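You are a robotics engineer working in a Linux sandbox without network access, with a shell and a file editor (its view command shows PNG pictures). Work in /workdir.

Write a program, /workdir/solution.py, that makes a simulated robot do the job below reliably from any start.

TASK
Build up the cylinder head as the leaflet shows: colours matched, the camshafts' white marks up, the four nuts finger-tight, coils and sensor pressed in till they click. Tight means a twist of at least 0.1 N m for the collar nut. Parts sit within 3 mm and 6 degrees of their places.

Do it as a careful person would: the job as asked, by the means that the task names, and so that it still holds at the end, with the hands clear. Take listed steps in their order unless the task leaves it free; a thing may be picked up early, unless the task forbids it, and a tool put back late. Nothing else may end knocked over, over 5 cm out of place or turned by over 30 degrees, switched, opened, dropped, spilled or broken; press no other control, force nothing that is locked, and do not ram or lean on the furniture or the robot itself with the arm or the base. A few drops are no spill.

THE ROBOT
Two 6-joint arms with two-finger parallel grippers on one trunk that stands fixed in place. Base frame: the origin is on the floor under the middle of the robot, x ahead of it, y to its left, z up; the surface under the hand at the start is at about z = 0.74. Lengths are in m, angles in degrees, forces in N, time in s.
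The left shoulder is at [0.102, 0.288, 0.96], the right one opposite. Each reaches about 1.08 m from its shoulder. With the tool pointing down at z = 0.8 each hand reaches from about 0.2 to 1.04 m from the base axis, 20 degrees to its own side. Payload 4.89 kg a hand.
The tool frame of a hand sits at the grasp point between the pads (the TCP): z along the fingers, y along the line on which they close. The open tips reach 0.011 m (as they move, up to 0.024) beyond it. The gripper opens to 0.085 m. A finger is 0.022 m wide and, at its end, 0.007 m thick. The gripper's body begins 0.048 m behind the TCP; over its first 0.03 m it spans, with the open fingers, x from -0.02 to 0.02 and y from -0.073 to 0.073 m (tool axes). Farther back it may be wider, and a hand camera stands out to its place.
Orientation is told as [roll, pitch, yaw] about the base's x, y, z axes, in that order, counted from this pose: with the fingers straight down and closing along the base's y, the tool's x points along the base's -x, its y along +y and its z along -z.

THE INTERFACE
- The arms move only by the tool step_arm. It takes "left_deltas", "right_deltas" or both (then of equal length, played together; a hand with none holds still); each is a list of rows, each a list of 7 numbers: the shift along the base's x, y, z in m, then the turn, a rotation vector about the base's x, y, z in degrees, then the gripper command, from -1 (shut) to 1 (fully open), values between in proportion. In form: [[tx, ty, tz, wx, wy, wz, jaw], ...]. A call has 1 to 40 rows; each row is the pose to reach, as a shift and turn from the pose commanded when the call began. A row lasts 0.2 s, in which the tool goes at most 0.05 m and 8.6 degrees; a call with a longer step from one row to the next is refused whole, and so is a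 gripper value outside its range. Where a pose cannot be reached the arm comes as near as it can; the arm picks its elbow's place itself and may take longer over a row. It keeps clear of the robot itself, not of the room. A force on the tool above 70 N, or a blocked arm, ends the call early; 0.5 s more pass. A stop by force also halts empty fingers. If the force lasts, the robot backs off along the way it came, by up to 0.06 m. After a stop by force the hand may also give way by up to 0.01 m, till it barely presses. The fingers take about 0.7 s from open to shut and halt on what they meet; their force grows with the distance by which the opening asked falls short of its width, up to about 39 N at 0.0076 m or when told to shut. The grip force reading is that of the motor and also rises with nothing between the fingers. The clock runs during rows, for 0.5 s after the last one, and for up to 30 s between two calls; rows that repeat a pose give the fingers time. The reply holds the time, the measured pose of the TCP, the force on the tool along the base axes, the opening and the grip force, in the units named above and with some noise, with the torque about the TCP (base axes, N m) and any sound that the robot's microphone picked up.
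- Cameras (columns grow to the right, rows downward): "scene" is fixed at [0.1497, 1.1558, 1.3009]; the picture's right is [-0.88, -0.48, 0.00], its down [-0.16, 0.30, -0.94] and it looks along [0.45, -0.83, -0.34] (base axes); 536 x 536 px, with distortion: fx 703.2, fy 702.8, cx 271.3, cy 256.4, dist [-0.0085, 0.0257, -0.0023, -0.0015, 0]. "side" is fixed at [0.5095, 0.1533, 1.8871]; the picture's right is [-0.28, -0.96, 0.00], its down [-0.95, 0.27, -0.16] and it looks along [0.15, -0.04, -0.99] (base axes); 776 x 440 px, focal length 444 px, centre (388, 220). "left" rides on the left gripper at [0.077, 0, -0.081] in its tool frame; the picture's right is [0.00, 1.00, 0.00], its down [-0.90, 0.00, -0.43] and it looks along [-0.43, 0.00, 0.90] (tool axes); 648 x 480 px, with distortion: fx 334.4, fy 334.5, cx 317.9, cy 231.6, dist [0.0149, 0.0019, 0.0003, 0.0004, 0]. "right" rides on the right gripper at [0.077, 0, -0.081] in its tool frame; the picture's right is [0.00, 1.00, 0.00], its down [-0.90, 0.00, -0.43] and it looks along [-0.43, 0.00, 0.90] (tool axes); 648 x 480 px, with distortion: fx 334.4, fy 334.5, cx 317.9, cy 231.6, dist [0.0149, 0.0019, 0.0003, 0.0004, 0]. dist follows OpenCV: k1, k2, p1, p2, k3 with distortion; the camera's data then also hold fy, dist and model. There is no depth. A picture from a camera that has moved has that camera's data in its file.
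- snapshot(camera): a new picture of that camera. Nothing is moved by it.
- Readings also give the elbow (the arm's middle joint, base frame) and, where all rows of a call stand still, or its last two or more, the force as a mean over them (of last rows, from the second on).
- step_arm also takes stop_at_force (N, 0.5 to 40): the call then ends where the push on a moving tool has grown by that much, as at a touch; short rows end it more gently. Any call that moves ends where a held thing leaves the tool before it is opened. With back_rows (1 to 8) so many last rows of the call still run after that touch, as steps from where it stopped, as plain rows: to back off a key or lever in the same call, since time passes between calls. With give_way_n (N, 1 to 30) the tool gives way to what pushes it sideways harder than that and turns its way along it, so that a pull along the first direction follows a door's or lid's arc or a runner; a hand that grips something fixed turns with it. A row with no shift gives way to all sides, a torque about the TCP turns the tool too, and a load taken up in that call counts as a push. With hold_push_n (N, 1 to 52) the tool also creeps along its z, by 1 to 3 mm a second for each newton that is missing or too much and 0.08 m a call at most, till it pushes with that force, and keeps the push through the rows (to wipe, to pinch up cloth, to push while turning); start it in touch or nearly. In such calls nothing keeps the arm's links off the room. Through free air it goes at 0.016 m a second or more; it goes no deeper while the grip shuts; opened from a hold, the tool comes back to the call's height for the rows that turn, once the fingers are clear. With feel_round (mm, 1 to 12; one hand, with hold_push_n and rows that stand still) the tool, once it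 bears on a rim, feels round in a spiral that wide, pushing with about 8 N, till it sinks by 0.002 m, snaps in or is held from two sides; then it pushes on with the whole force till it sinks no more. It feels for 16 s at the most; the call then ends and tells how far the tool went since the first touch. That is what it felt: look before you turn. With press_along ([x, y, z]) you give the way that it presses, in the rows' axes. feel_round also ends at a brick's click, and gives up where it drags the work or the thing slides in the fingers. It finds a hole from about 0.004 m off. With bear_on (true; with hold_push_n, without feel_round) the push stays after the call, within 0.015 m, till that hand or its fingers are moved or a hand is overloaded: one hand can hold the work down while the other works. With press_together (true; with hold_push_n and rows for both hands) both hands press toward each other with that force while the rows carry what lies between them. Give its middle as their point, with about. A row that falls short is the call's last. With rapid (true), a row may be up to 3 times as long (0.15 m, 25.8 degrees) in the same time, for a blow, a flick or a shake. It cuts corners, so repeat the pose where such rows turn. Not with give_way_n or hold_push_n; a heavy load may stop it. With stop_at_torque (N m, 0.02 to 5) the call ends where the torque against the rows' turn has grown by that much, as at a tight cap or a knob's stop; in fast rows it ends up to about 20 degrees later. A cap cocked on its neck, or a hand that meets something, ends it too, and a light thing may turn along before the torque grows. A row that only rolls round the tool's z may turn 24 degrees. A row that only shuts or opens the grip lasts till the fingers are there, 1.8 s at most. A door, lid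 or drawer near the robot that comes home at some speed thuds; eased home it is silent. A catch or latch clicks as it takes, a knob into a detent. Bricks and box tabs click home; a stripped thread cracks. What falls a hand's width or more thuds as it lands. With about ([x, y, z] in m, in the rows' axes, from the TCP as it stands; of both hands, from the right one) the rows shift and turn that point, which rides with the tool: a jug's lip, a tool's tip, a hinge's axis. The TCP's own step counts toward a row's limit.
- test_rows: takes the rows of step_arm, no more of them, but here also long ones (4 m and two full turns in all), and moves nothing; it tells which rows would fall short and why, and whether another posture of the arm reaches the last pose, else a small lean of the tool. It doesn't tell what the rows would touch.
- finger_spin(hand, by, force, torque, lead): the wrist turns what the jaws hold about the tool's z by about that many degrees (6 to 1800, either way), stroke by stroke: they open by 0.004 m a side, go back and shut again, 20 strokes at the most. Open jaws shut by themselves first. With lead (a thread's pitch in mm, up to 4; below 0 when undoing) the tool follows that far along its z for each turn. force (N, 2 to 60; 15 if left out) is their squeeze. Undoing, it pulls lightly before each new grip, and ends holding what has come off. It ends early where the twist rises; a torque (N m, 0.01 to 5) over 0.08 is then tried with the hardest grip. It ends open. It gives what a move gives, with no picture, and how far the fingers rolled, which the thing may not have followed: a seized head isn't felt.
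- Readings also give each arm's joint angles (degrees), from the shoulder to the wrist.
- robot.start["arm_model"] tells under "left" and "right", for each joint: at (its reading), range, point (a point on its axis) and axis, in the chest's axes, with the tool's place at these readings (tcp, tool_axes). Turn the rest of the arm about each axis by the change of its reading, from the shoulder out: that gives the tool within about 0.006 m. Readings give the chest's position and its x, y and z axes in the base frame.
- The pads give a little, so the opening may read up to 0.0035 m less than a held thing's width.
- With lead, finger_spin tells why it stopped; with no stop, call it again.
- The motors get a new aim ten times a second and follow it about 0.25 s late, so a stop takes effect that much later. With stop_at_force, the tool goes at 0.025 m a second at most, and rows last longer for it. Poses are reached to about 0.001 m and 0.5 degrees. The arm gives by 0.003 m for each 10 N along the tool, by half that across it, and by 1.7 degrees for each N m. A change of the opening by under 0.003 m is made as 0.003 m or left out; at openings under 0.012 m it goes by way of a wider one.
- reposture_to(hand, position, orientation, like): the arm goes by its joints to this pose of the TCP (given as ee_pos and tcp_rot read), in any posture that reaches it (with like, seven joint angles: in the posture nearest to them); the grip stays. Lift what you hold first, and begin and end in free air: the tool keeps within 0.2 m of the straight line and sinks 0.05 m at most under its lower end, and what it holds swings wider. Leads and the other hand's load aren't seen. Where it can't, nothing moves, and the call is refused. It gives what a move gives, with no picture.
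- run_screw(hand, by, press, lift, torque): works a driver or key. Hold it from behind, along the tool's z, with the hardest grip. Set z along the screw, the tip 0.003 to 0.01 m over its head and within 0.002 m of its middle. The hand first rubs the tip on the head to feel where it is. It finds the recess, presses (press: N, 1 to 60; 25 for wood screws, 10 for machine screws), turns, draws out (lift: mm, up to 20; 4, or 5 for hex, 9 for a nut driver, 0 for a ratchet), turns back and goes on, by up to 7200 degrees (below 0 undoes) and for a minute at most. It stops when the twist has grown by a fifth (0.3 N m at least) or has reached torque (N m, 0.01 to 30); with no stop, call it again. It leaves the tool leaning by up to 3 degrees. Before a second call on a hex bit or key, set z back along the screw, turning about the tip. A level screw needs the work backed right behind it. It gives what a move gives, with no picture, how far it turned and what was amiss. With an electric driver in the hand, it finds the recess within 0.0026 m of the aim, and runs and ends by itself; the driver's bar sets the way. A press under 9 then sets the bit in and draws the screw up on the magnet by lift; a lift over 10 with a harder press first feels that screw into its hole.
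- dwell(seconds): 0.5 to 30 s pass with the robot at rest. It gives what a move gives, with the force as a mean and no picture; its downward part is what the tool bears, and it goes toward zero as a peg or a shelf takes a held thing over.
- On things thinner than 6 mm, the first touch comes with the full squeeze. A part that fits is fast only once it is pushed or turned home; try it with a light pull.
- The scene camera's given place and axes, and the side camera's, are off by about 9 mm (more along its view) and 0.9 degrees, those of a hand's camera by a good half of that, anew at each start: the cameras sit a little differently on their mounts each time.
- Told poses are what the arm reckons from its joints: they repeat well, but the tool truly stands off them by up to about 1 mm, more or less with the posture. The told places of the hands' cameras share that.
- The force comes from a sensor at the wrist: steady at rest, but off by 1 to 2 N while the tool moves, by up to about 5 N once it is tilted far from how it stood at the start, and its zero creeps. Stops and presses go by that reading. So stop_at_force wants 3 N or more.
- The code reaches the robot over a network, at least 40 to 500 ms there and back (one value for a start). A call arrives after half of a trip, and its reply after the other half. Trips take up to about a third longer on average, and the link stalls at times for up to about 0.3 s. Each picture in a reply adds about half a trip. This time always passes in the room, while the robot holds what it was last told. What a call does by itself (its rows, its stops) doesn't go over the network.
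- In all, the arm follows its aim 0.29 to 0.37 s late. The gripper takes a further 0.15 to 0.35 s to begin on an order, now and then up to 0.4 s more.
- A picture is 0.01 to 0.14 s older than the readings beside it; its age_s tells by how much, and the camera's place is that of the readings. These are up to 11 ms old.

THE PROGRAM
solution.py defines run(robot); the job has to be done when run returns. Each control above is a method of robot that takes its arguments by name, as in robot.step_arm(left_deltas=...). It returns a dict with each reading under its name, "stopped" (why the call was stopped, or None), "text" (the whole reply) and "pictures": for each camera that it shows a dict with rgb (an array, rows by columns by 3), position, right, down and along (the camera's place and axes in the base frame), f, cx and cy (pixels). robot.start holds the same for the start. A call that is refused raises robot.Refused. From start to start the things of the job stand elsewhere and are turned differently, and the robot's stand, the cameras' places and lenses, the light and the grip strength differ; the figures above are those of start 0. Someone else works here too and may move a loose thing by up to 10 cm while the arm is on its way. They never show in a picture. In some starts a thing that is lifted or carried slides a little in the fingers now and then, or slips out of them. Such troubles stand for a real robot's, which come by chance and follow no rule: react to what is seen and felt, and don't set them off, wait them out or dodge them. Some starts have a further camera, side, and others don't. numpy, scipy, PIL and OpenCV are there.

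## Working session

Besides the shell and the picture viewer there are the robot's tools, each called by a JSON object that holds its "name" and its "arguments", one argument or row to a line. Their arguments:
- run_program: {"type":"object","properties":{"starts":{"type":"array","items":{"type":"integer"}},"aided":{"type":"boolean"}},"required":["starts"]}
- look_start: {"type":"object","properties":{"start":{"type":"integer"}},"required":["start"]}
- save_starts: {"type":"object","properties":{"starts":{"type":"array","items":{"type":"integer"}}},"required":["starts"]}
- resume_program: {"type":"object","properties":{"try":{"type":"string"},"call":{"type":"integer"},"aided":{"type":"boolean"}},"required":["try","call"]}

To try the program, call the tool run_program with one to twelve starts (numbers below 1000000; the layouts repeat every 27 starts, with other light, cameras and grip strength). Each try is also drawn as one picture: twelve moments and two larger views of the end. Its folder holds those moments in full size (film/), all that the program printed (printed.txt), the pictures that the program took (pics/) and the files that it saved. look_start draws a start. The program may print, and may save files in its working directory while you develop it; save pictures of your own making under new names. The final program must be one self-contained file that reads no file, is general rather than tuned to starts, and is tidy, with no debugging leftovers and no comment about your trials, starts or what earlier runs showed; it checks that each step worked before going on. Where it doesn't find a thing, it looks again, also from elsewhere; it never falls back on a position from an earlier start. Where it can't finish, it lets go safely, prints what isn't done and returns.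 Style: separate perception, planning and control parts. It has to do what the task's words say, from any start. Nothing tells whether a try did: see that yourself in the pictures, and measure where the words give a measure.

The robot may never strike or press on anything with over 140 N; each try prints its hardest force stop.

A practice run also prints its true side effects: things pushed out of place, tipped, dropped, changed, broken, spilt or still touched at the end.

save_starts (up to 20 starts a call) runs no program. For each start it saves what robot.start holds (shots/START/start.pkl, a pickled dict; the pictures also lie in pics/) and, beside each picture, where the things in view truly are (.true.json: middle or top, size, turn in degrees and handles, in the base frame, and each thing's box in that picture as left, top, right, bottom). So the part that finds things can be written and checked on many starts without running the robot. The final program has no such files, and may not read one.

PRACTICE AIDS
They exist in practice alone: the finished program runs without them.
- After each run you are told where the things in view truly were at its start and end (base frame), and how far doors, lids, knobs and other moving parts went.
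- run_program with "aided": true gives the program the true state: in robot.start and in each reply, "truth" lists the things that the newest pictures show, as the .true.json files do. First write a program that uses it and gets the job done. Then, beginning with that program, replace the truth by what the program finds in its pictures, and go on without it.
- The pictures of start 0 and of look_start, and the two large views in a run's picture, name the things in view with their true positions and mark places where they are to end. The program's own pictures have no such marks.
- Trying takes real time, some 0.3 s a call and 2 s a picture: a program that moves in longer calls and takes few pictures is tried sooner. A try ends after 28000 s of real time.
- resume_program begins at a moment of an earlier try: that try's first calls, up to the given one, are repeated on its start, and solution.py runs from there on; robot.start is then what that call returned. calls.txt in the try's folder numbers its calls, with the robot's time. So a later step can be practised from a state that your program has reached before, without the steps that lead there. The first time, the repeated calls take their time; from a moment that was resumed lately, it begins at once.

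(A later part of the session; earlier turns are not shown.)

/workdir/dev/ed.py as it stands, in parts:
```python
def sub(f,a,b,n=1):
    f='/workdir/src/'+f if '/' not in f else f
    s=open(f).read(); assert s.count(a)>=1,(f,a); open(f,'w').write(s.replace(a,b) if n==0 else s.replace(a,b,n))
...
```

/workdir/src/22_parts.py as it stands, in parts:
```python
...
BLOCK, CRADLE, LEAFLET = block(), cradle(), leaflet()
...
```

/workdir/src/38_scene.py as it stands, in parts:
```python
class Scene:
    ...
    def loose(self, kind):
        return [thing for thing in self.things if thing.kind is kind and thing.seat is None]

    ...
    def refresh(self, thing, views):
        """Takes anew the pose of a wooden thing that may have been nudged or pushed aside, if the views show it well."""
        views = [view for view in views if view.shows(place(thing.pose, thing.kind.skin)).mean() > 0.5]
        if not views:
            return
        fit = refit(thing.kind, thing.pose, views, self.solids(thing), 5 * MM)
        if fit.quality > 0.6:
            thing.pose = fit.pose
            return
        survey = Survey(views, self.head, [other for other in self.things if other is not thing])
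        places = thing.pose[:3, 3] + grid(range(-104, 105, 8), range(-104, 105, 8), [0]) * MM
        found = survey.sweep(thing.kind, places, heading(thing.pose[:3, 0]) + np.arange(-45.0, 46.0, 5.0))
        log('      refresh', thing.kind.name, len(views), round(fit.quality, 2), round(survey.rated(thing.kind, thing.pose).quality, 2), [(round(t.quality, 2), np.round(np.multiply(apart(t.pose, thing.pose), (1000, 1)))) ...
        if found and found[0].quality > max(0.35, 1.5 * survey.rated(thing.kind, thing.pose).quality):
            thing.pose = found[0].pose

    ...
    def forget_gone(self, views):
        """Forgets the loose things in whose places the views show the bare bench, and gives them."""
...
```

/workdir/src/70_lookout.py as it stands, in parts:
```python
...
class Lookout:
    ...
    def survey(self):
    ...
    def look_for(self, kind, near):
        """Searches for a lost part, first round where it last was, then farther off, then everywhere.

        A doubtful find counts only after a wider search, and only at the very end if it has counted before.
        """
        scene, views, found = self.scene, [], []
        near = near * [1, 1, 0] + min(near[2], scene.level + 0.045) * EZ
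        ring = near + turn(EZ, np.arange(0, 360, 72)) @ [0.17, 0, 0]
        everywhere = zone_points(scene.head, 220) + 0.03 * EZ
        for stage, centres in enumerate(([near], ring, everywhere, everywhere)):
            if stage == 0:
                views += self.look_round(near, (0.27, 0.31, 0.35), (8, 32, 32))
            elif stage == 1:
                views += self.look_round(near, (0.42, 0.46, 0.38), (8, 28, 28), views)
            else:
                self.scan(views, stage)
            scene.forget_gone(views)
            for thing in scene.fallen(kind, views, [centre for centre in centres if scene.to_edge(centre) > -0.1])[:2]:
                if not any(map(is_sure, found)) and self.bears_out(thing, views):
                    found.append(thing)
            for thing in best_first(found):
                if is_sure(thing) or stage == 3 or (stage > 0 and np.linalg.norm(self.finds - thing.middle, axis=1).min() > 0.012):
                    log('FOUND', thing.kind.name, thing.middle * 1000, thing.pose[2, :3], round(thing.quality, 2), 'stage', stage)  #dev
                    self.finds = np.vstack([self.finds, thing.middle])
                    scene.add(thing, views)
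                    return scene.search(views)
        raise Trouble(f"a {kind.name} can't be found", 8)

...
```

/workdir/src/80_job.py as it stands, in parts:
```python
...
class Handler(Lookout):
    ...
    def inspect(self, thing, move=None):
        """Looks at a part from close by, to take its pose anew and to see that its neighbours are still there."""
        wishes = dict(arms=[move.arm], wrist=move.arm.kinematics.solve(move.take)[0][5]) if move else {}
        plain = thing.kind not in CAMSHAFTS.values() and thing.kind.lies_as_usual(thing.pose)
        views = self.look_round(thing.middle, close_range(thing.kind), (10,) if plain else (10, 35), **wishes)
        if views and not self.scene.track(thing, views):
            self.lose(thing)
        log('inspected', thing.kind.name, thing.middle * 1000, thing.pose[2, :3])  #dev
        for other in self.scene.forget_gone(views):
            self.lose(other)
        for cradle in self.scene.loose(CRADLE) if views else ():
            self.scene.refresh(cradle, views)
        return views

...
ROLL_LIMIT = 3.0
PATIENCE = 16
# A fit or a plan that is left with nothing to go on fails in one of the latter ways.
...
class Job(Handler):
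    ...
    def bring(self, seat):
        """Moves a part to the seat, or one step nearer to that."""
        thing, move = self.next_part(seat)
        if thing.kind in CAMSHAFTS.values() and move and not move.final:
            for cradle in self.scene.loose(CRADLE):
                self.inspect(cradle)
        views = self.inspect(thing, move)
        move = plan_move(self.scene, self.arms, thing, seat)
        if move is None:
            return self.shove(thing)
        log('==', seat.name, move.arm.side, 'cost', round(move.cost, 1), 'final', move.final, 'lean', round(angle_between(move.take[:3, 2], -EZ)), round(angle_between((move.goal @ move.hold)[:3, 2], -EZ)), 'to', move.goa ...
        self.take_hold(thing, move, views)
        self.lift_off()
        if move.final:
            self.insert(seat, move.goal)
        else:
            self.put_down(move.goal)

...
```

```bash
cd /workdir; cat > /tmp/e.py <<'EOF'
exec(open('dev/ed.py').read())
sub('src/38_scene.py','max(0.35, 1.5 * survey.rated','max(0.25, 1.5 * survey.rated')
sub('src/70_lookout.py','''            scene.forget_gone(views)
''','''            for wooden in scene.loose(CRADLE) + scene.loose(BLOCK):
                scene.refresh(wooden, views)
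            scene.forget_gone(views)
''')
sub('src/80_job.py','PATIENCE = 16','PATIENCE = 24')
sub('src/80_job.py','for cradle in self.scene.loose(CRADLE) if views else ():','for cradle in self.scene.loose(CRADLE):')
EOF
python3 /tmp/e.py; cat src/10_geometry.py src/15_solids.py src/17_outlines.py
```

```text
from contextlib import suppress
from functools import cached_property, lru_cache
from itertools import product

import cv2
import numpy as np
from scipy.ndimage import maximum_filter, minimum_filter, uniform_filter1d
from scipy.sparse import csr_matrix
from scipy.sparse.csgraph import dijkstra
from scipy.spatial.transform import Rotation

# ======================================================================================
# GEOMETRY: poses are 4 x 4 matrices, lengths are in m and angles in degrees
# ======================================================================================

MM = 0.001
EX, EY, EZ = np.eye(3)
TOOL_DOWN = np.diag([-1.0, 1.0, -1.0])


def unit(v):
    v = np.asarray(v, float)
    return v / np.maximum(np.linalg.norm(v, axis=-1, keepdims=True), 1e-12)


def dot(a, b):
    return np.sum(a * b, axis=-1)


def wrap(angle):
    return (angle + 180.0) % 360.0 - 180.0


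def both_ways(values):
    return sorted({sign * value for value in values for sign in (-1, 1)})


def turn(axis, angle):
    """Rotation matrix (or matrices) about an axis."""
    return Rotation.from_rotvec(np.asarray(angle, float)[..., None] * unit(axis), degrees=True).as_matrix()


def turn_vector(R):
    return Rotation.from_matrix(R).as_rotvec(degrees=True)


def swing(a, b):
    """The shortest rotation that takes direction a to direction b."""
    axis = np.cross(a, b)
    if np.linalg.norm(axis) < 1e-9:
        axis = np.cross(a, EX if abs(a[0]) < 0.9 else EY)
    return turn(axis, angle_between(a, b))


def angle_between(a, b):
    return np.degrees(np.arccos(np.clip(dot(unit(a), unit(b)), -1.0, 1.0)))


def signed_angle(a, b, axis):
    return np.degrees(np.arctan2(dot(np.cross(a, b), axis), dot(a, b) - dot(a, axis) * dot(b, axis)))


def heading(v):
    return np.degrees(np.arctan2(v[..., 1], v[..., 0]))


def pose(p=(0.0, 0.0, 0.0), R=np.eye(3)):
    p, R = np.asarray(p, float), np.asarray(R, float)
    T = np.zeros(np.broadcast_shapes(p.shape[:-1], R.shape[:-2]) + (4, 4))
    T[..., :3, :3], T[..., :3, 3], T[..., 3, 3] = R, p, 1.0
    return T


def inverse(T):
    R = np.swapaxes(T[..., :3, :3], -1, -2)
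    return pose(-np.einsum("...ij,...j->...i", R, T[..., :3, 3]), R)


def place(T, points):
    """Points given in the frame T, told in the frame in which T is given."""
    points = np.asarray(points, float)
    if T.ndim == 2:
        return points @ T[:3, :3].T + T[:3, 3]
    return points @ np.swapaxes(T[..., :3, :3], -1, -2) + T[..., None, :3, 3]


def shifted(T, shift):
    T = T.copy()
    T[..., :3, 3] += shift
    return T


def small_move(x):
    """Pose of a shift in mm and a rotation vector in degrees."""
    return pose(np.asarray(x[:3]) * MM, cv2.Rodrigues(np.radians(np.asarray(x[3:6], float)))[0])


def between(A, B, share):
    """The pose that lies this share of the way from A to B."""
    step = Rotation.from_rotvec(share * turn_vector(B[:3, :3] @ A[:3, :3].T), degrees=True).as_matrix()
    return pose(A[:3, 3] + share * (B[:3, 3] - A[:3, 3]), step @ A[:3, :3])


def apart(A, B):
    """Distance and angle between two poses."""
    return np.linalg.norm(A[:3, 3] - B[:3, 3]), np.linalg.norm(turn_vector(A[:3, :3] @ B[:3, :3].T))


class Solid:
    """A box or an upright cylinder in a frame of its own, with half sizes."""

    def __init__(self, frame, half, is_round):
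        self.frame, self.half, self.is_round = frame, np.asarray(half, float), is_round
        self.radius = np.linalg.norm(self.half[1:] if is_round else self.half)

    @cached_property
    def bounds(self):
        extent = np.abs(self.frame[:3, :3]) @ self.half
        return np.array([self.frame[:3, 3] - extent, self.frame[:3, 3] + extent])

    def moved(self, T):
        return Solid(T @ self.frame, self.half, self.is_round)

    def local(self, points):
        return (points - self.frame[:3, 3]) @ self.frame[:3, :3]

    def distance(self, points):
        """Signed distance of points from the surface."""
        q = np.abs(self.local(points))
        if self.is_round:
            q = np.stack([np.hypot(q[..., 0], q[..., 1]), q[..., 2]], -1) - self.half[1:]
        else:
            q = q - self.half
        return np.linalg.norm(np.maximum(q, 0.0), axis=-1) + np.minimum(q.max(-1), 0.0)

    def entry(self, eye, rays, grow=0.0):
        """How far along each ray from the eye the solid begins; infinite where it is missed."""
        o, half = self.local(eye), np.maximum(self.half + grow, 1e-6)
        d = rays @ self.frame[:3, :3]
        d = np.where(np.abs(d) < 1e-12, 1e-12, d)
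        near, far = (-np.sign(d) * half - o) / d, (np.sign(d) * half - o) / d
        if self.is_round:
            a, b = dot(d[..., :2], d[..., :2]), d[..., :2] @ o[:2]
            square = b * b - a * (o[:2] @ o[:2] - half[0] ** 2)
            root = np.sqrt(np.maximum(square, 0.0))
            near = np.where(square > 0, np.maximum(near[..., 2], (-b - root) / a), np.inf)
            far = np.minimum(far[..., 2], (-b + root) / a)
        else:
            near, far = near.max(-1), far.min(-1)
        return np.where((near < far) & (far > 0), near, np.inf)

    def corners(self, grow=0.0):
        """Points whose hull is the solid."""
        angles = np.radians(np.arange(0, 360, 22.5) if self.is_round else np.arange(45, 360, 90))
        ring = np.stack([np.cos(angles), np.sin(angles)], -1) * (1.0 if self.is_round else np.sqrt(2))
        return place(self.frame, np.array([(x, y, z) for x, y in ring for z in (-1, 1)]) * (self.half + grow))

    def skin(self, step):
        """Points spread over the surface."""
        def marks(half):
            return np.linspace(-half, half, int(np.ceil(2 * half / step)) + 1)
        if self.is_round:
            around = np.linspace(0, 2 * np.pi, max(8, int(2 * np.pi * self.half[0] / step)), endpoint=False)
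            points = [(self.half[0] * np.cos(a), self.half[0] * np.sin(a), z) for a in around for z in marks(self.half[2])]
            points += [(0, 0, -self.half[2]), (0, 0, self.half[2])]
        else:
            points = np.stack(np.meshgrid(*map(marks, self.half)), -1).reshape(-1, 3)
            points = points[(np.abs(points) > self.half - 1e-9).any(1)]
        return place(self.frame, points)


def box(x, y, z):
    """A box between limits in mm."""
    limits = np.array([x, y, z], float) * MM
    return Solid(pose(limits.mean(1)), np.abs(limits[:, 1] - limits[:, 0]) / 2, False)


def bar(a, b, half_x, half_y=None):
    """A cylinder, or with two half widths a box, from point a to point b, in mm."""
    a, b = np.array(a, float) * MM, np.array(b, float) * MM
    half = [half_x * MM, (half_y or half_x) * MM, np.linalg.norm(b - a) / 2]
    return Solid(pose((a + b) / 2, swing(EZ, unit(b - a))), half, half_y is None)


def rod(radius, z0, z1, x=0.0, y=0.0):
    """An upright cylinder, in mm."""
    return bar((x, y, z0), (x, y, z1), radius)


def moved(solids, T):
    return [solid.moved(T) for solid in solids]


def hidden(eye, points, solids, grow=0.0):
    """Which points the solids hide from the eye."""
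    rays = points - eye
    result = np.zeros(points.shape[:-1], bool)
    if len(solids) and result.size:
        middle = rays.reshape(-1, 3).mean(0)
        centres = np.array([solid.frame[:3, 3] for solid in solids]) - eye
        share = (np.array([solid.radius for solid in solids]) + 2 * abs(grow)) / np.linalg.norm(centres, axis=1)
        cones = np.where(share < 1, np.degrees(np.arcsin(np.minimum(share, 1))), 180)
        for i in np.flatnonzero(angle_between(centres, middle) - cones < angle_between(rays, middle).max()):
            result |= solids[i].entry(eye, rays, grow) < 1.0
    return result


class Relief:
    """The height of the solids' tops over a level grid between two corners."""

    def __init__(self, solids, low, high, cell, grow=0.0):
        self.low, self.cell = low[:2], cell
        self.heights = np.zeros(np.ceil((high - low)[:2] / cell).astype(int) + 1)
        for solid in solids:
            first, last = self.cells(solid.bounds + [[-grow - cell], [grow + cell]]).T
            x, y = np.meshgrid(np.arange(first[0], first[1] + 1), np.arange(last[0], last[1] + 1), indexing="ij")
            eye = solid.frame[:3, 3] * [1, 1, 0] + 500 * EZ
            rays = np.stack([self.low[0] + x * cell, self.low[1] + y * cell, 0 * x], -1) - eye
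            self.heights[x, y] = np.maximum(self.heights[x, y], eye[2] * (1 - solid.entry(eye, rays, grow)))

    def cells(self, points):
        return np.clip(np.round((points[..., :2] - self.low) / self.cell), 0, np.array(self.heights.shape) - 1).astype(int)

    def under(self, points):
        cells = self.cells(points)
        return self.heights[cells[..., 0], cells[..., 1]]

    def bearing(self, places, shape):
        """How high a shape, given as points, rests with its origin over each of these places."""
        shape = shape[np.argsort(shape[:, 2])]
        steps = np.round(shape[:, :2] / self.cell).astype(int)
        steps, lowest = np.unique(steps, axis=0, return_index=True)
        rim = np.abs(steps).max()
        padded = np.pad(self.heights, rim, mode="edge")
        strides = np.array([padded.shape[1], 1])
        cells, result = (self.cells(places) + rim) @ strides, np.full(places.shape[:-1], -np.inf)
        for step, height in zip(steps @ strides, shape[lowest, 2]):
            np.maximum(result, padded.take(cells + step) - height, out=result)
        return result


# Cues: the colour direction in which the inside of an outline differs from what lies outside.
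ANY = np.zeros(3)
LIGHT = unit([1, 1, 1])
DARK = -LIGHT
RED = unit([2, -1, -1])
BLUE = unit([-1.2, -0.3, 1.5])
GREEN = unit([-1.2, 1.7, -0.5])
WOOD = unit([2.0, 0.7, 0.0])


class Ring:
    """A circle about an upright axis, in mm; with facing it shows only from that side."""

    def __init__(self, radius, z, cue=ANY, x=0.0, y=0.0, count=24, facing=0, least=0.2):
        angles = np.linspace(0, 2 * np.pi, count, endpoint=False)
        self.outwards = np.stack([np.cos(angles), np.sin(angles), 0 * angles], -1)
        self.points = (np.array([x, y, z]) + radius * self.outwards) * MM
        self.cue, self.facing, self.least = cue, facing, least

    def seen_from(self, eye):
        keep = self.facing * unit(eye - self.points)[:, 2] > (self.least if self.facing else -1)
        return self.points[keep], np.cross(EZ, self.outwards[keep]), self.outwards[keep]


class Hoop(Ring):
    """The near half of a circle on a cylinder's side; its inside is the side away from outward (+1 or -1 in z)."""

    def __init__(self, radius, z, outward, cue=ANY, count=24, x=0.0, y=0.0):
        super().__init__(radius, z, cue, x, y, count)
        self.outward = outward * EZ

    def seen_from(self, eye):
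        keep = dot(unit(eye - self.points), self.outwards) > 0.2
        return self.points[keep], np.cross(EZ, self.outwards[keep]), np.tile(self.outward, (keep.sum(), 1))


class Flanks:
    """The two silhouette lines of an upright cylinder, in mm."""

    def __init__(self, radius, z0, z1, cue=ANY, step=2.0, x=0.0, y=0.0):
        self.radius, self.cue, self.foot = radius * MM, cue, np.array([x, y, 0]) * MM
        self.levels = np.linspace(z0, z1, max(2, int(abs(z1 - z0) / step) + 1)) * MM

    def seen_from(self, eye):
        eye = eye - self.foot
        distance = np.hypot(eye[0], eye[1])
        if distance < 1.5 * self.radius:
            return np.zeros((3, 0, 3))
        angles = np.arctan2(eye[1], eye[0]) + np.array([-1, 1]) * np.arccos(self.radius / distance)
        outwards = np.repeat(np.stack([np.cos(angles), np.sin(angles), 0 * angles], -1), len(self.levels), 0)
        points = self.foot + self.radius * outwards + np.outer(np.tile(self.levels, 2), EZ)
        return points, np.tile(EZ, (len(points), 1)), outwards


class Line:
    """A straight edge between two points, in mm."""

    def __init__(self, a, b, outward, cue=ANY, step=3.0):
        a, b = np.array(a, float), np.array(b, float)
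        count = max(2, int(np.linalg.norm(b - a) / step))
        self.points = (a + np.outer((np.arange(count) + 0.5) / count, b - a)) * MM
        self.tangents, self.outwards, self.cue = np.tile(unit(b - a), (count, 1)), np.tile(unit(outward), (count, 1)), cue

    def seen_from(self, eye):
        return self.points, self.tangents, self.outwards


class Face:
    """Outlines that count only when the face with this normal is turned well towards the eye."""

    def __init__(self, normal, outlines):
        self.normal, self.outlines, self.cue = normal, outlines, ANY

    def seen_from(self, eye):
        pieces = zip(*(outline.seen_from(eye) for outline in self.outlines))
        return [np.concatenate(column)[:None if unit(eye) @ self.normal > 0.6 else 0] for column in pieces]


def rectangle(x, y, z, cue=ANY, step=3.0):
    """The four edges of a level rectangle, in mm."""
    return ([Line((x[0], side, z), (x[1], side, z), way * EY, cue, step) for side, way in zip(y, (-1, 1))]
            + [Line((side, y[0], z), (side, y[1], z), way * EX, cue, min(step, 2.0)) for side, way in zip(x, (-1, 1))])


class Model:
    """A thing's shape in its own frame: solids that fill it and outlines that show in pictures."""

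    def __init__(self, solids, outlines):
        self.solids, self.outlines = solids, outlines
```

```bash
cd /workdir; cat src/22_parts.py src/24_seats.py src/30_vision.py
```

```text
class Kind(Model):
    """A sort of loose thing.

    It is noticed by a blob of its tint, which lies about its mark. rests are the poses in which it may
    lie on a level top, the usual ones first, and spots tell which tints show where, to find its heading.
    A fit of its outlines is believed from the quality plausible on, if its tint fills at least this share of it.
    """

    def __init__(self, name, count, solids, outlines, tint, mark, rests, spots=(), usual=1, sway=0.5, axis=EZ,
                 plausible=0.45, share=0.0):
        super().__init__(solids, outlines)
        self.name, self.count, self.tint, self.mark = name, count, tint, np.array(mark) * MM
        self.rests, self.usual, self.sway, self.axis, self.plausible, self.share = rests, usual, sway, axis, plausible, share
        self.spots = [(tint, np.array(points, float) * MM, weight) for tint, points, weight in spots]
        self.skin = np.concatenate([solid.skin(8 * MM) for solid in solids])
        self.middle = (self.skin.min(0) + self.skin.max(0)) / 2
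        self.radius = np.linalg.norm(self.skin - self.middle, axis=1).max()

    def mistakable(self, T):
        """The poses in which the part fills about the same room as at T."""
        turns = turn(EY, [90, 180, 270] if self.axis is EY else [180])
        return T @ pose(self.middle) @ pose(R=turns) @ pose(-self.middle)

    def stays(self, T):
        """Whether the part stays as it is when it is let go at this pose on a level top."""
        return any(abs(angle_between(T[:3, 2], EZ) - angle_between(rest[:3, 2], EZ)) < 10 for rest in self.rests)

    def lies_as_usual(self, T):
        return any(abs(T[2, 2] - rest[2, 2]) < 0.3 for rest in self.rests[:self.usual])


def resting(height, pitch=90.0, axis=EY):
    """A pose on a level top, with the thing's z raised by pitch above the level and its x pointing up."""
    return pose(height * MM * EZ, turn(axis, pitch - 90))


def grid(xs, ys, zs):
    return np.stack(np.meshgrid(xs, ys, zs), -1).reshape(-1, 3)


def tappet(colour, radius, dot_radius):
    outlines = [Ring(radius - 0.3, 24), Ring(dot_radius, 24, CUE[colour], facing=1), Flanks(radius, 2, 22, step=3.0),
                Ring(radius - 0.3, 0, facing=-1, least=-0.55)]
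    return Kind(f"{colour} tappet", 4, [rod(radius, 0, 24)], outlines, colour, (0, 0, 24),
                [resting(0), resting(radius, 0), resting(24, -90)])


def camshaft(colour):
    solids = [rod(9.2, -15.2, 15.2), rod(8.3, -75, 75), rod(9.3, 79, 106.3), rod(9.3, -100.5, -79),
              rod(11.5, 75, 79), rod(11.5, -79, -75), rod(26.5, 106.3, 112.4)]
    outlines = [Flanks(9.2, -13, 13, CUE[colour]), Ring(9.3, -100.5, count=16)]
    outlines += [Ring(25, z, count=32) for z in (106.3, 112.4)]
    noses = []
    for way in (-1, 1):
        outlines += [Hoop(9.2, 15.2 * way, way, CUE[colour]), Hoop(11.5, 79 * way, way, count=16),
                     Flanks(9.3, 82 * way, 98 * way, step=3.0), Flanks(8.3, 37 * way, 53 * way, step=3.0)]
        for z in (28 * way, 62 * way):
            solids += [rod(12.5, z - 6, z + 6), rod(5.5, z - 6, z + 6, 10, 10 * way)]
            outlines += [Hoop(12.5, z + 6 * side, side, count=16) for side in (-1, 1)]
            noses += [Hoop(5.5, z + 6 * side, side, count=12, x=10, y=10 * way) for side in (-1, 1)]
            noses += [Flanks(5.5, z - 4.5, z + 4.5, x=10, y=10 * way)]
    shaft = grid([0], [0], [*range(-96, -18, 8), *range(20, 100, 8)])
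    kind = Kind(f"{colour} camshaft", 1, solids, outlines, colour, (0, 0, 0),
                [resting(32.3, 0), resting(18, 4.6), resting(43, 0)],
                [("grey", shaft, 1.0), ("grey", grid([0], [-20, -14, 14, 20], [109]), 0.3)], usual=3, sway=8.0, plausible=0.36)
    kind.marks = [Line((9.6, 2.6 * way, -14), (9.6, 2.6 * way, 14), -way * EY, CUE[colour], 1.5) for way in (-1, 1)]
    kind.marks += [Line((27.3, 2 * way, 106.3), (27.3, 2 * way, 112.4), way * EY, LIGHT, 1.0) for way in (-1, 1)]
    kind.noses = Model(solids, noses)
    return kind


def bridge():
    def edge(x, z, stretches):
        return [Line((x, a, z), (x, b, z), (x, 0, z - 10), step=5.0) for a, b in stretches]

    top, feet = [(-68, 68)], [(-70, -48), (-24, 24), (48, 70)]
    outlines = [Ring(4.1, z, DARK, 0, y, 12, facing) for y in STUD_Y for z, facing in ((20, 1), (0, -1))]
    underside = [Line((-8, y, 0), (8, y, 0), EY, step=1.0 if abs(y) < 70 else 3.0) for y in both_ways([26.5, 45.5, 71.3])]
    for way in (-1, 1):
        x = 9.85 * way
        outlines += edge(x, 20, top) + [Line((-7, 71.3 * way, 20), (7, 71.3 * way, 20), way * EY)]
        underside += edge(x, 0, feet)
        arches = [[(x, y + 9.5 * np.cos(a), 9.5 * np.sin(a)) for a in np.linspace(0, np.pi, 5)] for y in ROW_Y.values()]
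        side = [Line(a, b, EZ, step=1.5) for arch in arches for a, b in zip(arch, arch[1:])]
        outlines.append(Face(way * EX, side + edge(x, 0, feet)))
    spots = [("hole", [(0, -60, 20)], 0.4), ("grey", grid([-5, 5], range(-48, 49, 12), [20]), 1.0),
             ("bench", grid([-22, 22], range(-48, 49, 24), [20]), 0.3)]
    return Kind("bridge", 2, [box((-10, 10), (-73, 73), (0, 20))], outlines + [Face(-EZ, underside)], "hole", (0, 60, 20),
                [resting(0), resting(10, 0), resting(20, -90)], spots, axis=EY)


def nut():
    corners = [7.7 * turn(EZ, angle) @ EX + 14 * EZ for angle in range(0, 361, 60)]
    outlines = [Line(a, b, (a + b) * [1, 1, 0], step=1.9) for a, b in zip(corners, corners[1:])]
    outlines += [Ring(3.9, 14, DARK, count=16, facing=1), Ring(3.9, 0, DARK, count=16, facing=-1), Ring(8.7, 1.0)]
    return Kind("nut", 4, [rod(6.7, 2, 14), rod(8.7, 0, 2)], outlines, "brass", (0, 0, 8),
                [resting(0), resting(8.6, -8), resting(14, -90)], share=0.2)


def sensor():
    outlines = [Flanks(7, 4, 12), Flanks(11.8, 21, 37, GREEN), Ring(11.8, 20), Ring(11.8, 38), Ring(6.5, 44, count=16),
                Ring(5.6, 0, count=16), Hoop(7.3, 12.5, -1, RED, 16), Hoop(7.3, 15.5, 1, RED, 16)]
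    spots = [("bench", grid([0], [-3, 3], [3, 8, 13]), -1.0), ("green", grid([0], [-9, 9], [23, 29, 35]), 1.0)]
    return Kind("sensor", 1, [rod(7, 2, 20), rod(5.6, 0, 2), rod(11.8, 20, 38), rod(6.5, 38, 44)], outlines,
                "green", (0, 0, 29), [resting(12, 0), resting(0), resting(44, -90)], spots, sway=1.5, share=0.12)


def coil():
    outlines = [Flanks(9.8, 3, 18, RED), Ring(9.8, 0), Hoop(9.8, 21, 1, RED), Flanks(9.75, 24, 72, step=3.0),
                Flanks(15, 79, 92, step=3.0), Ring(15, 76.5), Ring(15, 94), Ring(7.5, 101, count=16)]
    return Kind("coil", 2, [rod(9.8, 0, 76.5), rod(15, 76.5, 94), rod(7.5, 94, 101)], outlines, "red", (0, 0, 10.5),
                [resting(10, 3.5), resting(0), resting(101, -90)],
                [("grey", grid([0], [-5, 5], range(27, 92, 8)), 1.0)], sway=2.0)


def block():
    outlines = rectangle((-88, 88), (-28, 28), 32, WOOD, 4.0)
    outlines += [Ring(radius, 32, DARK, x, count=16) for x, radius in ((-62, 10.9), (0, 10.9), (62, 7.6))]
    around = [*grid(range(-80, 81, 32), [-46, 46], [32]), *grid([-106, 106], [-18, 0, 18], [32])]
    spots = [("wood", grid(range(-80, 81, 32), [-20, 20], [32]), 1.0), ("bench", around, 1.0)]
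    return Kind("block", 1, [box((-88, 88), (-28, 28), (0, 32))], outlines, "wood", (0, 0, 32), [resting(0)], spots)


def cradle():
    solids, outlines = saddle_walls(0, 32, WOOD)
    outlines += rectangle((-78, 78), (-60, 60), 8, WOOD, 5.0)[:2]
    inside = [*grid(WALL_X, [-64, -14, 0, 14, 64], [32]), *grid(range(-66, 67, 33), [-10, 10], [8])]
    around = [*grid(range(-50, 51, 25), [-76, 76], [8]), *grid([-122, 122], [-70, 0, 70], [32])]
    return Kind("cradle", 1, solids + [box((-80, 80), (-60, 60), (0, 8))], outlines, "wood", (0, 0, 20), [resting(0)],
                [("wood", inside, 1.0), ("bench", around, 1.0)])


def leaflet():
    lean = pose(R=turn(EX, 60))
    corners = place(lean, [(-215, 0, 0), (215, 0, 0), (215, 306, 0), (-215, 306, 0)])
    outlines = [Line(a, b, np.cross(b - a, lean[:3, 2]), LIGHT, 8.0) for a, b in zip(corners, np.roll(corners, -1, 0))]
    rim = [*grid(range(-200, 201, 40), [9], [0]), *grid([-206, 206], range(30, 300, 40), [0])]
    around = [*grid(range(-200, 201, 40), [-18], [0]), *grid([-230, 230], range(30, 300, 40), [0])]
    solids = moved([box((-215, 215), (0, 306), (-6, 0))], lean) + [box((-215, 215), (153, 300), (0, 262))]
    return Kind("leaflet", 1, solids, outlines, "white", (0, 0, 0), [resting(0)],
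                [("white", place(lean, rim), 1.0), ("white", place(lean, around), -1.0)])


TAPPETS = {"blue": tappet("blue", 14.0, 8.2), "red": tappet("red", 12.5, 7.3)}
CAMSHAFTS = {colour: camshaft(colour) for colour in ROW_Y}
BRIDGE, NUT, SENSOR, COIL = bridge(), nut(), sensor(), coil()
BLOCK, CRADLE, LEAFLET = block(), cradle(), leaflet()
PARTS = [*TAPPETS.values(), *CAMSHAFTS.values(), BRIDGE, NUT, SENSOR, COIL]


class Seat:
    """A part's place in the head. Until it is finished, the part may stand proud by so many mm."""

    def __init__(self, name, kind, x, y, z, R=np.eye(3), proud=0.0):
        self.name, self.kind, self.pose, self.proud = name, kind, pose(np.array([x, y, z]) * MM, R), proud * MM

    def holds(self, T):
        """Whether a part at this pose in the head's frame is in the seat; its turn about its own z is left aside."""
        off = place(T, self.kind.middle) - place(self.pose, self.kind.middle)
        askew = self.kind is BRIDGE and abs(T[1, 0]) > 0.06
        return (np.linalg.norm(off[:2]) < 2.5 * MM and -3 * MM < off[2] < self.proud + 2.5 * MM and not askew
                and angle_between(T[:3, 2], self.pose[:3, 2]) < (4 if self.kind.radius > 0.07 else 12))

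    def pockets(self, kind):
        """The poses in which a part may have fallen into this seat while it is empty."""
        if kind is self.kind:
            return [T for rise in {0.0, self.proud} for top in [shifted(self.pose, rise * EZ)] for T in (top, *kind.mistakable(top))]
        return [pose([*self.pose[:2, 3], -20 * MM])] if kind is SENSOR and self.kind is COIL else []


def assembly_stages():
    """The seats in the leaflet's order, in the stages after which the work is looked over."""
    tappets = [Seat(f"{colour} tappet {i + 1}", TAPPETS[colour], x, ROW_Y[colour], -15)
               for colour in ROW_Y for i, x in enumerate(BORE_X)]
    shafts = [Seat(f"{colour} camshaft", CAMSHAFTS[colour], 0, ROW_Y[colour], WALL_TOP, np.array([EZ, -EY, EX]).T) for colour in ROW_Y]
    bridges = [Seat(f"bridge {i + 1}", BRIDGE, x, 0, WALL_TOP) for i, x in enumerate(WALL_X)]
    nuts = [Seat(f"nut {i + 1}", NUT, x, y, WALL_TOP + 20, proud=7.7) for i, (x, y) in enumerate(product(WALL_X, STUD_Y))]
    sensor = [Seat("sensor", SENSOR, 0, 0, BOSS_TOP - 20, proud=1.1)]
    coils = [Seat(f"coil {i + 1}", COIL, x, 0, -29, proud=1.1) for i, x in enumerate(WELL_X)]
    return [tappets, shafts + bridges, nuts + sensor + coils]


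STAGES = assembly_stages()
SEATS = [seat for stage in STAGES for seat in stage]


# ======================================================================================
# PERCEPTION: pictures, and fitting the parts' outlines to them
# ======================================================================================

class View:
    """A picture with its camera model. The camera's frame has x right, y down and z ahead."""

    def __init__(self, picture, frame=None, gains=(1.0, 1.0, 1.0), screens=()):
        self.told = camera_frame(picture)
        self.frame = self.told if frame is None else frame
        self.focal = np.array([picture["f"], picture.get("fy", picture["f"])], float)
        self.centre = np.array([picture["cx"], picture["cy"]], float)
        self.dist = np.array(picture.get("dist", np.zeros(5)), float)
        self.raw = picture["rgb"]
        self.size = np.array(self.raw.shape[1::-1])
        self.screens = list(screens)
        self.balance(gains)

    def balance(self, gains):
        self.rgb = cv2.GaussianBlur(self.raw.astype(np.float32), (0, 0), 0.6) * np.float32(gains)
        self._tints = None

    @property
    def tints(self):
        self._tints = self._tints or tint_masks(self.rgb, (self.eye[2] - BENCH_LEVEL) / self.focal[0])
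        return self._tints

    def pixel_size(self, point):
        return max((point - self.eye) @ self.frame[:3, 2], 0.05) / self.focal[0]

    @property
    def eye(self):
        return self.frame[:3, 3]

    def project(self, points, frame=None):
        frame = self.frame if frame is None else frame
        local = (points - frame[:3, 3]) @ frame[:3, :3]
        depth = np.maximum(local[..., 2], 1e-4)
        flat = local[..., :2] / depth[..., None]
        x, y = np.clip(flat[..., 0], -1.2, 1.2), np.clip(flat[..., 1], -1.2, 1.2)
        k1, k2, p1, p2, k3 = self.dist
        r2 = x * x + y * y
        radial = r2 * (k1 + r2 * (k2 + r2 * k3))
        bend = np.stack([x * radial + 2 * p1 * x * y + p2 * (r2 + 2 * x * x),
                         y * radial + p1 * (r2 + 2 * y * y) + 2 * p2 * x * y], -1)
        return (flat + bend) * self.focal + self.centre

    def cells(self, pixels):
        """The rows and columns of these pixels, kept within the picture."""
        return tuple(np.moveaxis(np.clip(pixels + 0.5, 0, self.size - 1).astype(int), -1, 0)[::-1])

    def rays(self, pixels):
        pixels = np.asarray(pixels, float)
        matrix = np.array([[self.focal[0], 0, self.centre[0]], [0, self.focal[1], self.centre[1]], [0, 0, 1]])
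        flat = cv2.undistortPoints(pixels.reshape(-1, 1, 2), matrix, self.dist).reshape(pixels.shape)
        return unit(np.concatenate([flat, np.ones(flat.shape[:-1] + (1,))], -1) @ self.frame[:3, :3].T)

    def on_level(self, pixels, z):
        """Where the pixels' rays meet the level z."""
        rays = self.rays(pixels)
        return self.eye + rays * ((z - self.eye[2]) / np.minimum(rays[..., 2:], -1e-3))

    def shows(self, points, others=(), border=4):
        """Which points lie in the picture and are not behind the fingers or the other solids."""
        pixels = self.project(points)
        inside = ((pixels > border) & (pixels < self.size - 1 - border)).all(-1)
        return (inside & ((points - self.eye) @ self.frame[:3, 2] > 0.02)
                & ~hidden(self.eye, points, self.screens, 1.0 * MM) & ~hidden(self.eye, points, others))

    def covered(self, solids, grow=0.0):
        """The mask of the pixels that these solids cover."""
        mask = np.zeros(self.size[::-1], np.uint8)
        for solid in solids:
            points = place(inverse(self.frame), solid.corners(grow))
            ahead, behind = points[points[:, 2] >= 0.03], points[points[:, 2] < 0.03]
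            steps = behind[None] - ahead[:, None]
            cuts = ahead[:, None] + steps * (0.03 - ahead[:, None, 2:]) / steps[..., 2:]
            if len(ahead):
                pixels = self.project(place(self.frame, np.concatenate([ahead, cuts.reshape(-1, 3)])))
                cv2.fillConvexPoly(mask, cv2.convexHull(np.int32(np.round(pixels))), 1)
        return mask > 0

    def sample(self, pixels, image=None):
        image = self.rgb if image is None else image
        flat = np.asarray(pixels, np.float32).reshape(-1, 2)
        padded = np.pad(flat, ((0, -len(flat) % 256 + 256), (0, 0))).reshape(-1, 256, 2)
        values = cv2.remap(image, padded, None, cv2.INTER_LINEAR, borderMode=cv2.BORDER_REPLICATE)
        return values.reshape((-1,) + image.shape[2:])[:len(flat)].reshape(pixels.shape[:-1] + image.shape[2:])


def camera_frame(picture):
    axes = np.array([picture["right"], picture["down"], picture["along"]], float).T
    return pose(picture["position"], Rotation.from_matrix(axes).as_matrix())


def outline_points(outlines, eye):
    """Points, tangents, outward directions and cues of a model's outlines, as seen from the eye."""
    pieces = [outline.seen_from(eye) for outline in outlines]
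    cues = [np.tile(outline.cue, (len(piece[0]), 1)) for outline, piece in zip(outlines, pieces)]
    return [np.concatenate(column) for column in zip(*pieces)] + [np.concatenate(cues)]


def find_edges(view, points, tangents, outwards, cues, reach):
    """Searches across an outline for the edge it makes in the picture.

    A cue is the colour direction in which the inside of the outline exceeds the outside, or zero
    for an edge of any kind. Gives the edge pixels, the outline's normals and the edges' contrast.
    """
    pixels = view.project(points)
    along = unit(view.project(points + 1e-4 * tangents) - pixels)
    normals = np.stack([-along[:, 1], along[:, 0]], -1)
    normals *= np.where(dot(normals, view.project(points + 1e-4 * outwards) - pixels) < 0, -1.0, 1.0)[:, None]
    steps = np.arange(-np.ceil(2 * reach) - 3, np.ceil(2 * reach) + 4) / 2
    lines = pixels[:, None] + steps[:, None] * normals[:, None]
    colours = sum(view.sample(lines + side * along[:, None]) for side in (-1.2, 0.0, 1.2)) / 3
    colours = np.sqrt(np.maximum(colours, 0.0) + 10.0)
    drop, steps = colours[:, :-4] - colours[:, 4:], steps[2:-2]
    contrast = np.where(cues.any(1)[:, None], dot(drop, cues[:, None]), np.linalg.norm(drop, axis=-1))
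    left, middle, right = contrast[:, :-2], contrast[:, 1:-1], contrast[:, 2:]
    peaks = np.where((middle >= left) & (middle > right), np.maximum(middle, 0.0), 0.0)
    best = np.argmax(np.sqrt(peaks) * np.exp(-0.5 * (steps[1:-1] / max(reach, 1.0)) ** 2), axis=1)
    left, middle, right, peak = (values[np.arange(len(points)), best] for values in (left, middle, right, peaks))
    offset = steps[1:-1][best] + 0.25 * np.clip((right - left) / np.maximum(2 * middle - left - right, 1e-6), -1, 1)
    return pixels + offset[:, None] * normals, normals, peak


class Match:
    """The edges that one view shows of a model at about the pose T."""

    def __init__(self, view, model, T, reach, others=()):
        eye = place(inverse(T), view.eye)
        points, tangents, outwards, cues = outline_points(model.outlines, eye)
        seen = view.shows(place(T, points), others) & ~hidden(eye, points, model.solids, -0.3 * MM)
        self.view, self.points, R = view, points[seen], T[:3, :3]
        self.edges, self.normals, contrast = find_edges(
            view, place(T, self.points), tangents[seen] @ R.T, outwards[seen] @ R.T, cues[seen], reach)
        self.weights = np.clip((contrast - 0.15) / 0.6, 0.0, 1.0)

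    def errors(self, T, frame=None):
        return dot(self.view.project(place(T, self.points), frame) - self.edges, self.normals)

    def agreement(self, T):
        within = max(0.8, 0.4 * MM / self.view.pixel_size(T[:3, 3]))
        return np.sum(self.weights * (np.abs(self.errors(T)) < within))


def robust_solve(errors_of, weights, spread, x, scale, rounds=3):
    """Gauss-Newton steps on pixel errors with outliers; spread is each unknown's prior about zero."""
    prior = np.diag(1.0 / np.asarray(spread, float) ** 2)
    for _ in range(rounds):
        errors = errors_of(x)
        slopes = np.stack([errors_of(x + 0.01 * e) - errors for e in np.eye(len(x))], -1) / 0.01
        trust = weights / (1 + (errors / scale) ** 2) ** 2 / max(scale, 0.7) ** 2
        normal = slopes.T @ (slopes * trust[:, None]) + prior
        x = x - np.linalg.solve(normal, slopes.T @ (trust * errors) + prior @ x)
    return x, np.sqrt(np.diag(np.linalg.inv(normal)))


class Fit:
    """A model's pose, fitted to views. pose_of gives the pose for a vector of unknowns in mm and degrees."""

    def __init__(self, views, model, pose_of, spread, reaches=(5, 3, 2), others=(), start=0.0):
        self.x = np.zeros(len(spread)) + start
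        for reach in reaches:
            matches = [Match(view, model, pose_of(self.x), reach, others) for view in views]

            def errors_of(x):
                T = pose_of(x)
                return np.concatenate([match.errors(T) for match in matches])

            weights = np.concatenate([match.weights for match in matches])
            self.x, self.doubt = robust_solve(errors_of, weights, spread, self.x, 0.45 * reach)
        self.pose = pose_of(self.x)
        self.count = len(weights)
        self.support = sum(match.agreement(self.pose) for match in matches)
        self.quality = self.support / max(self.count, 10)
        self.merit = self.support - 0.25 * self.count
```

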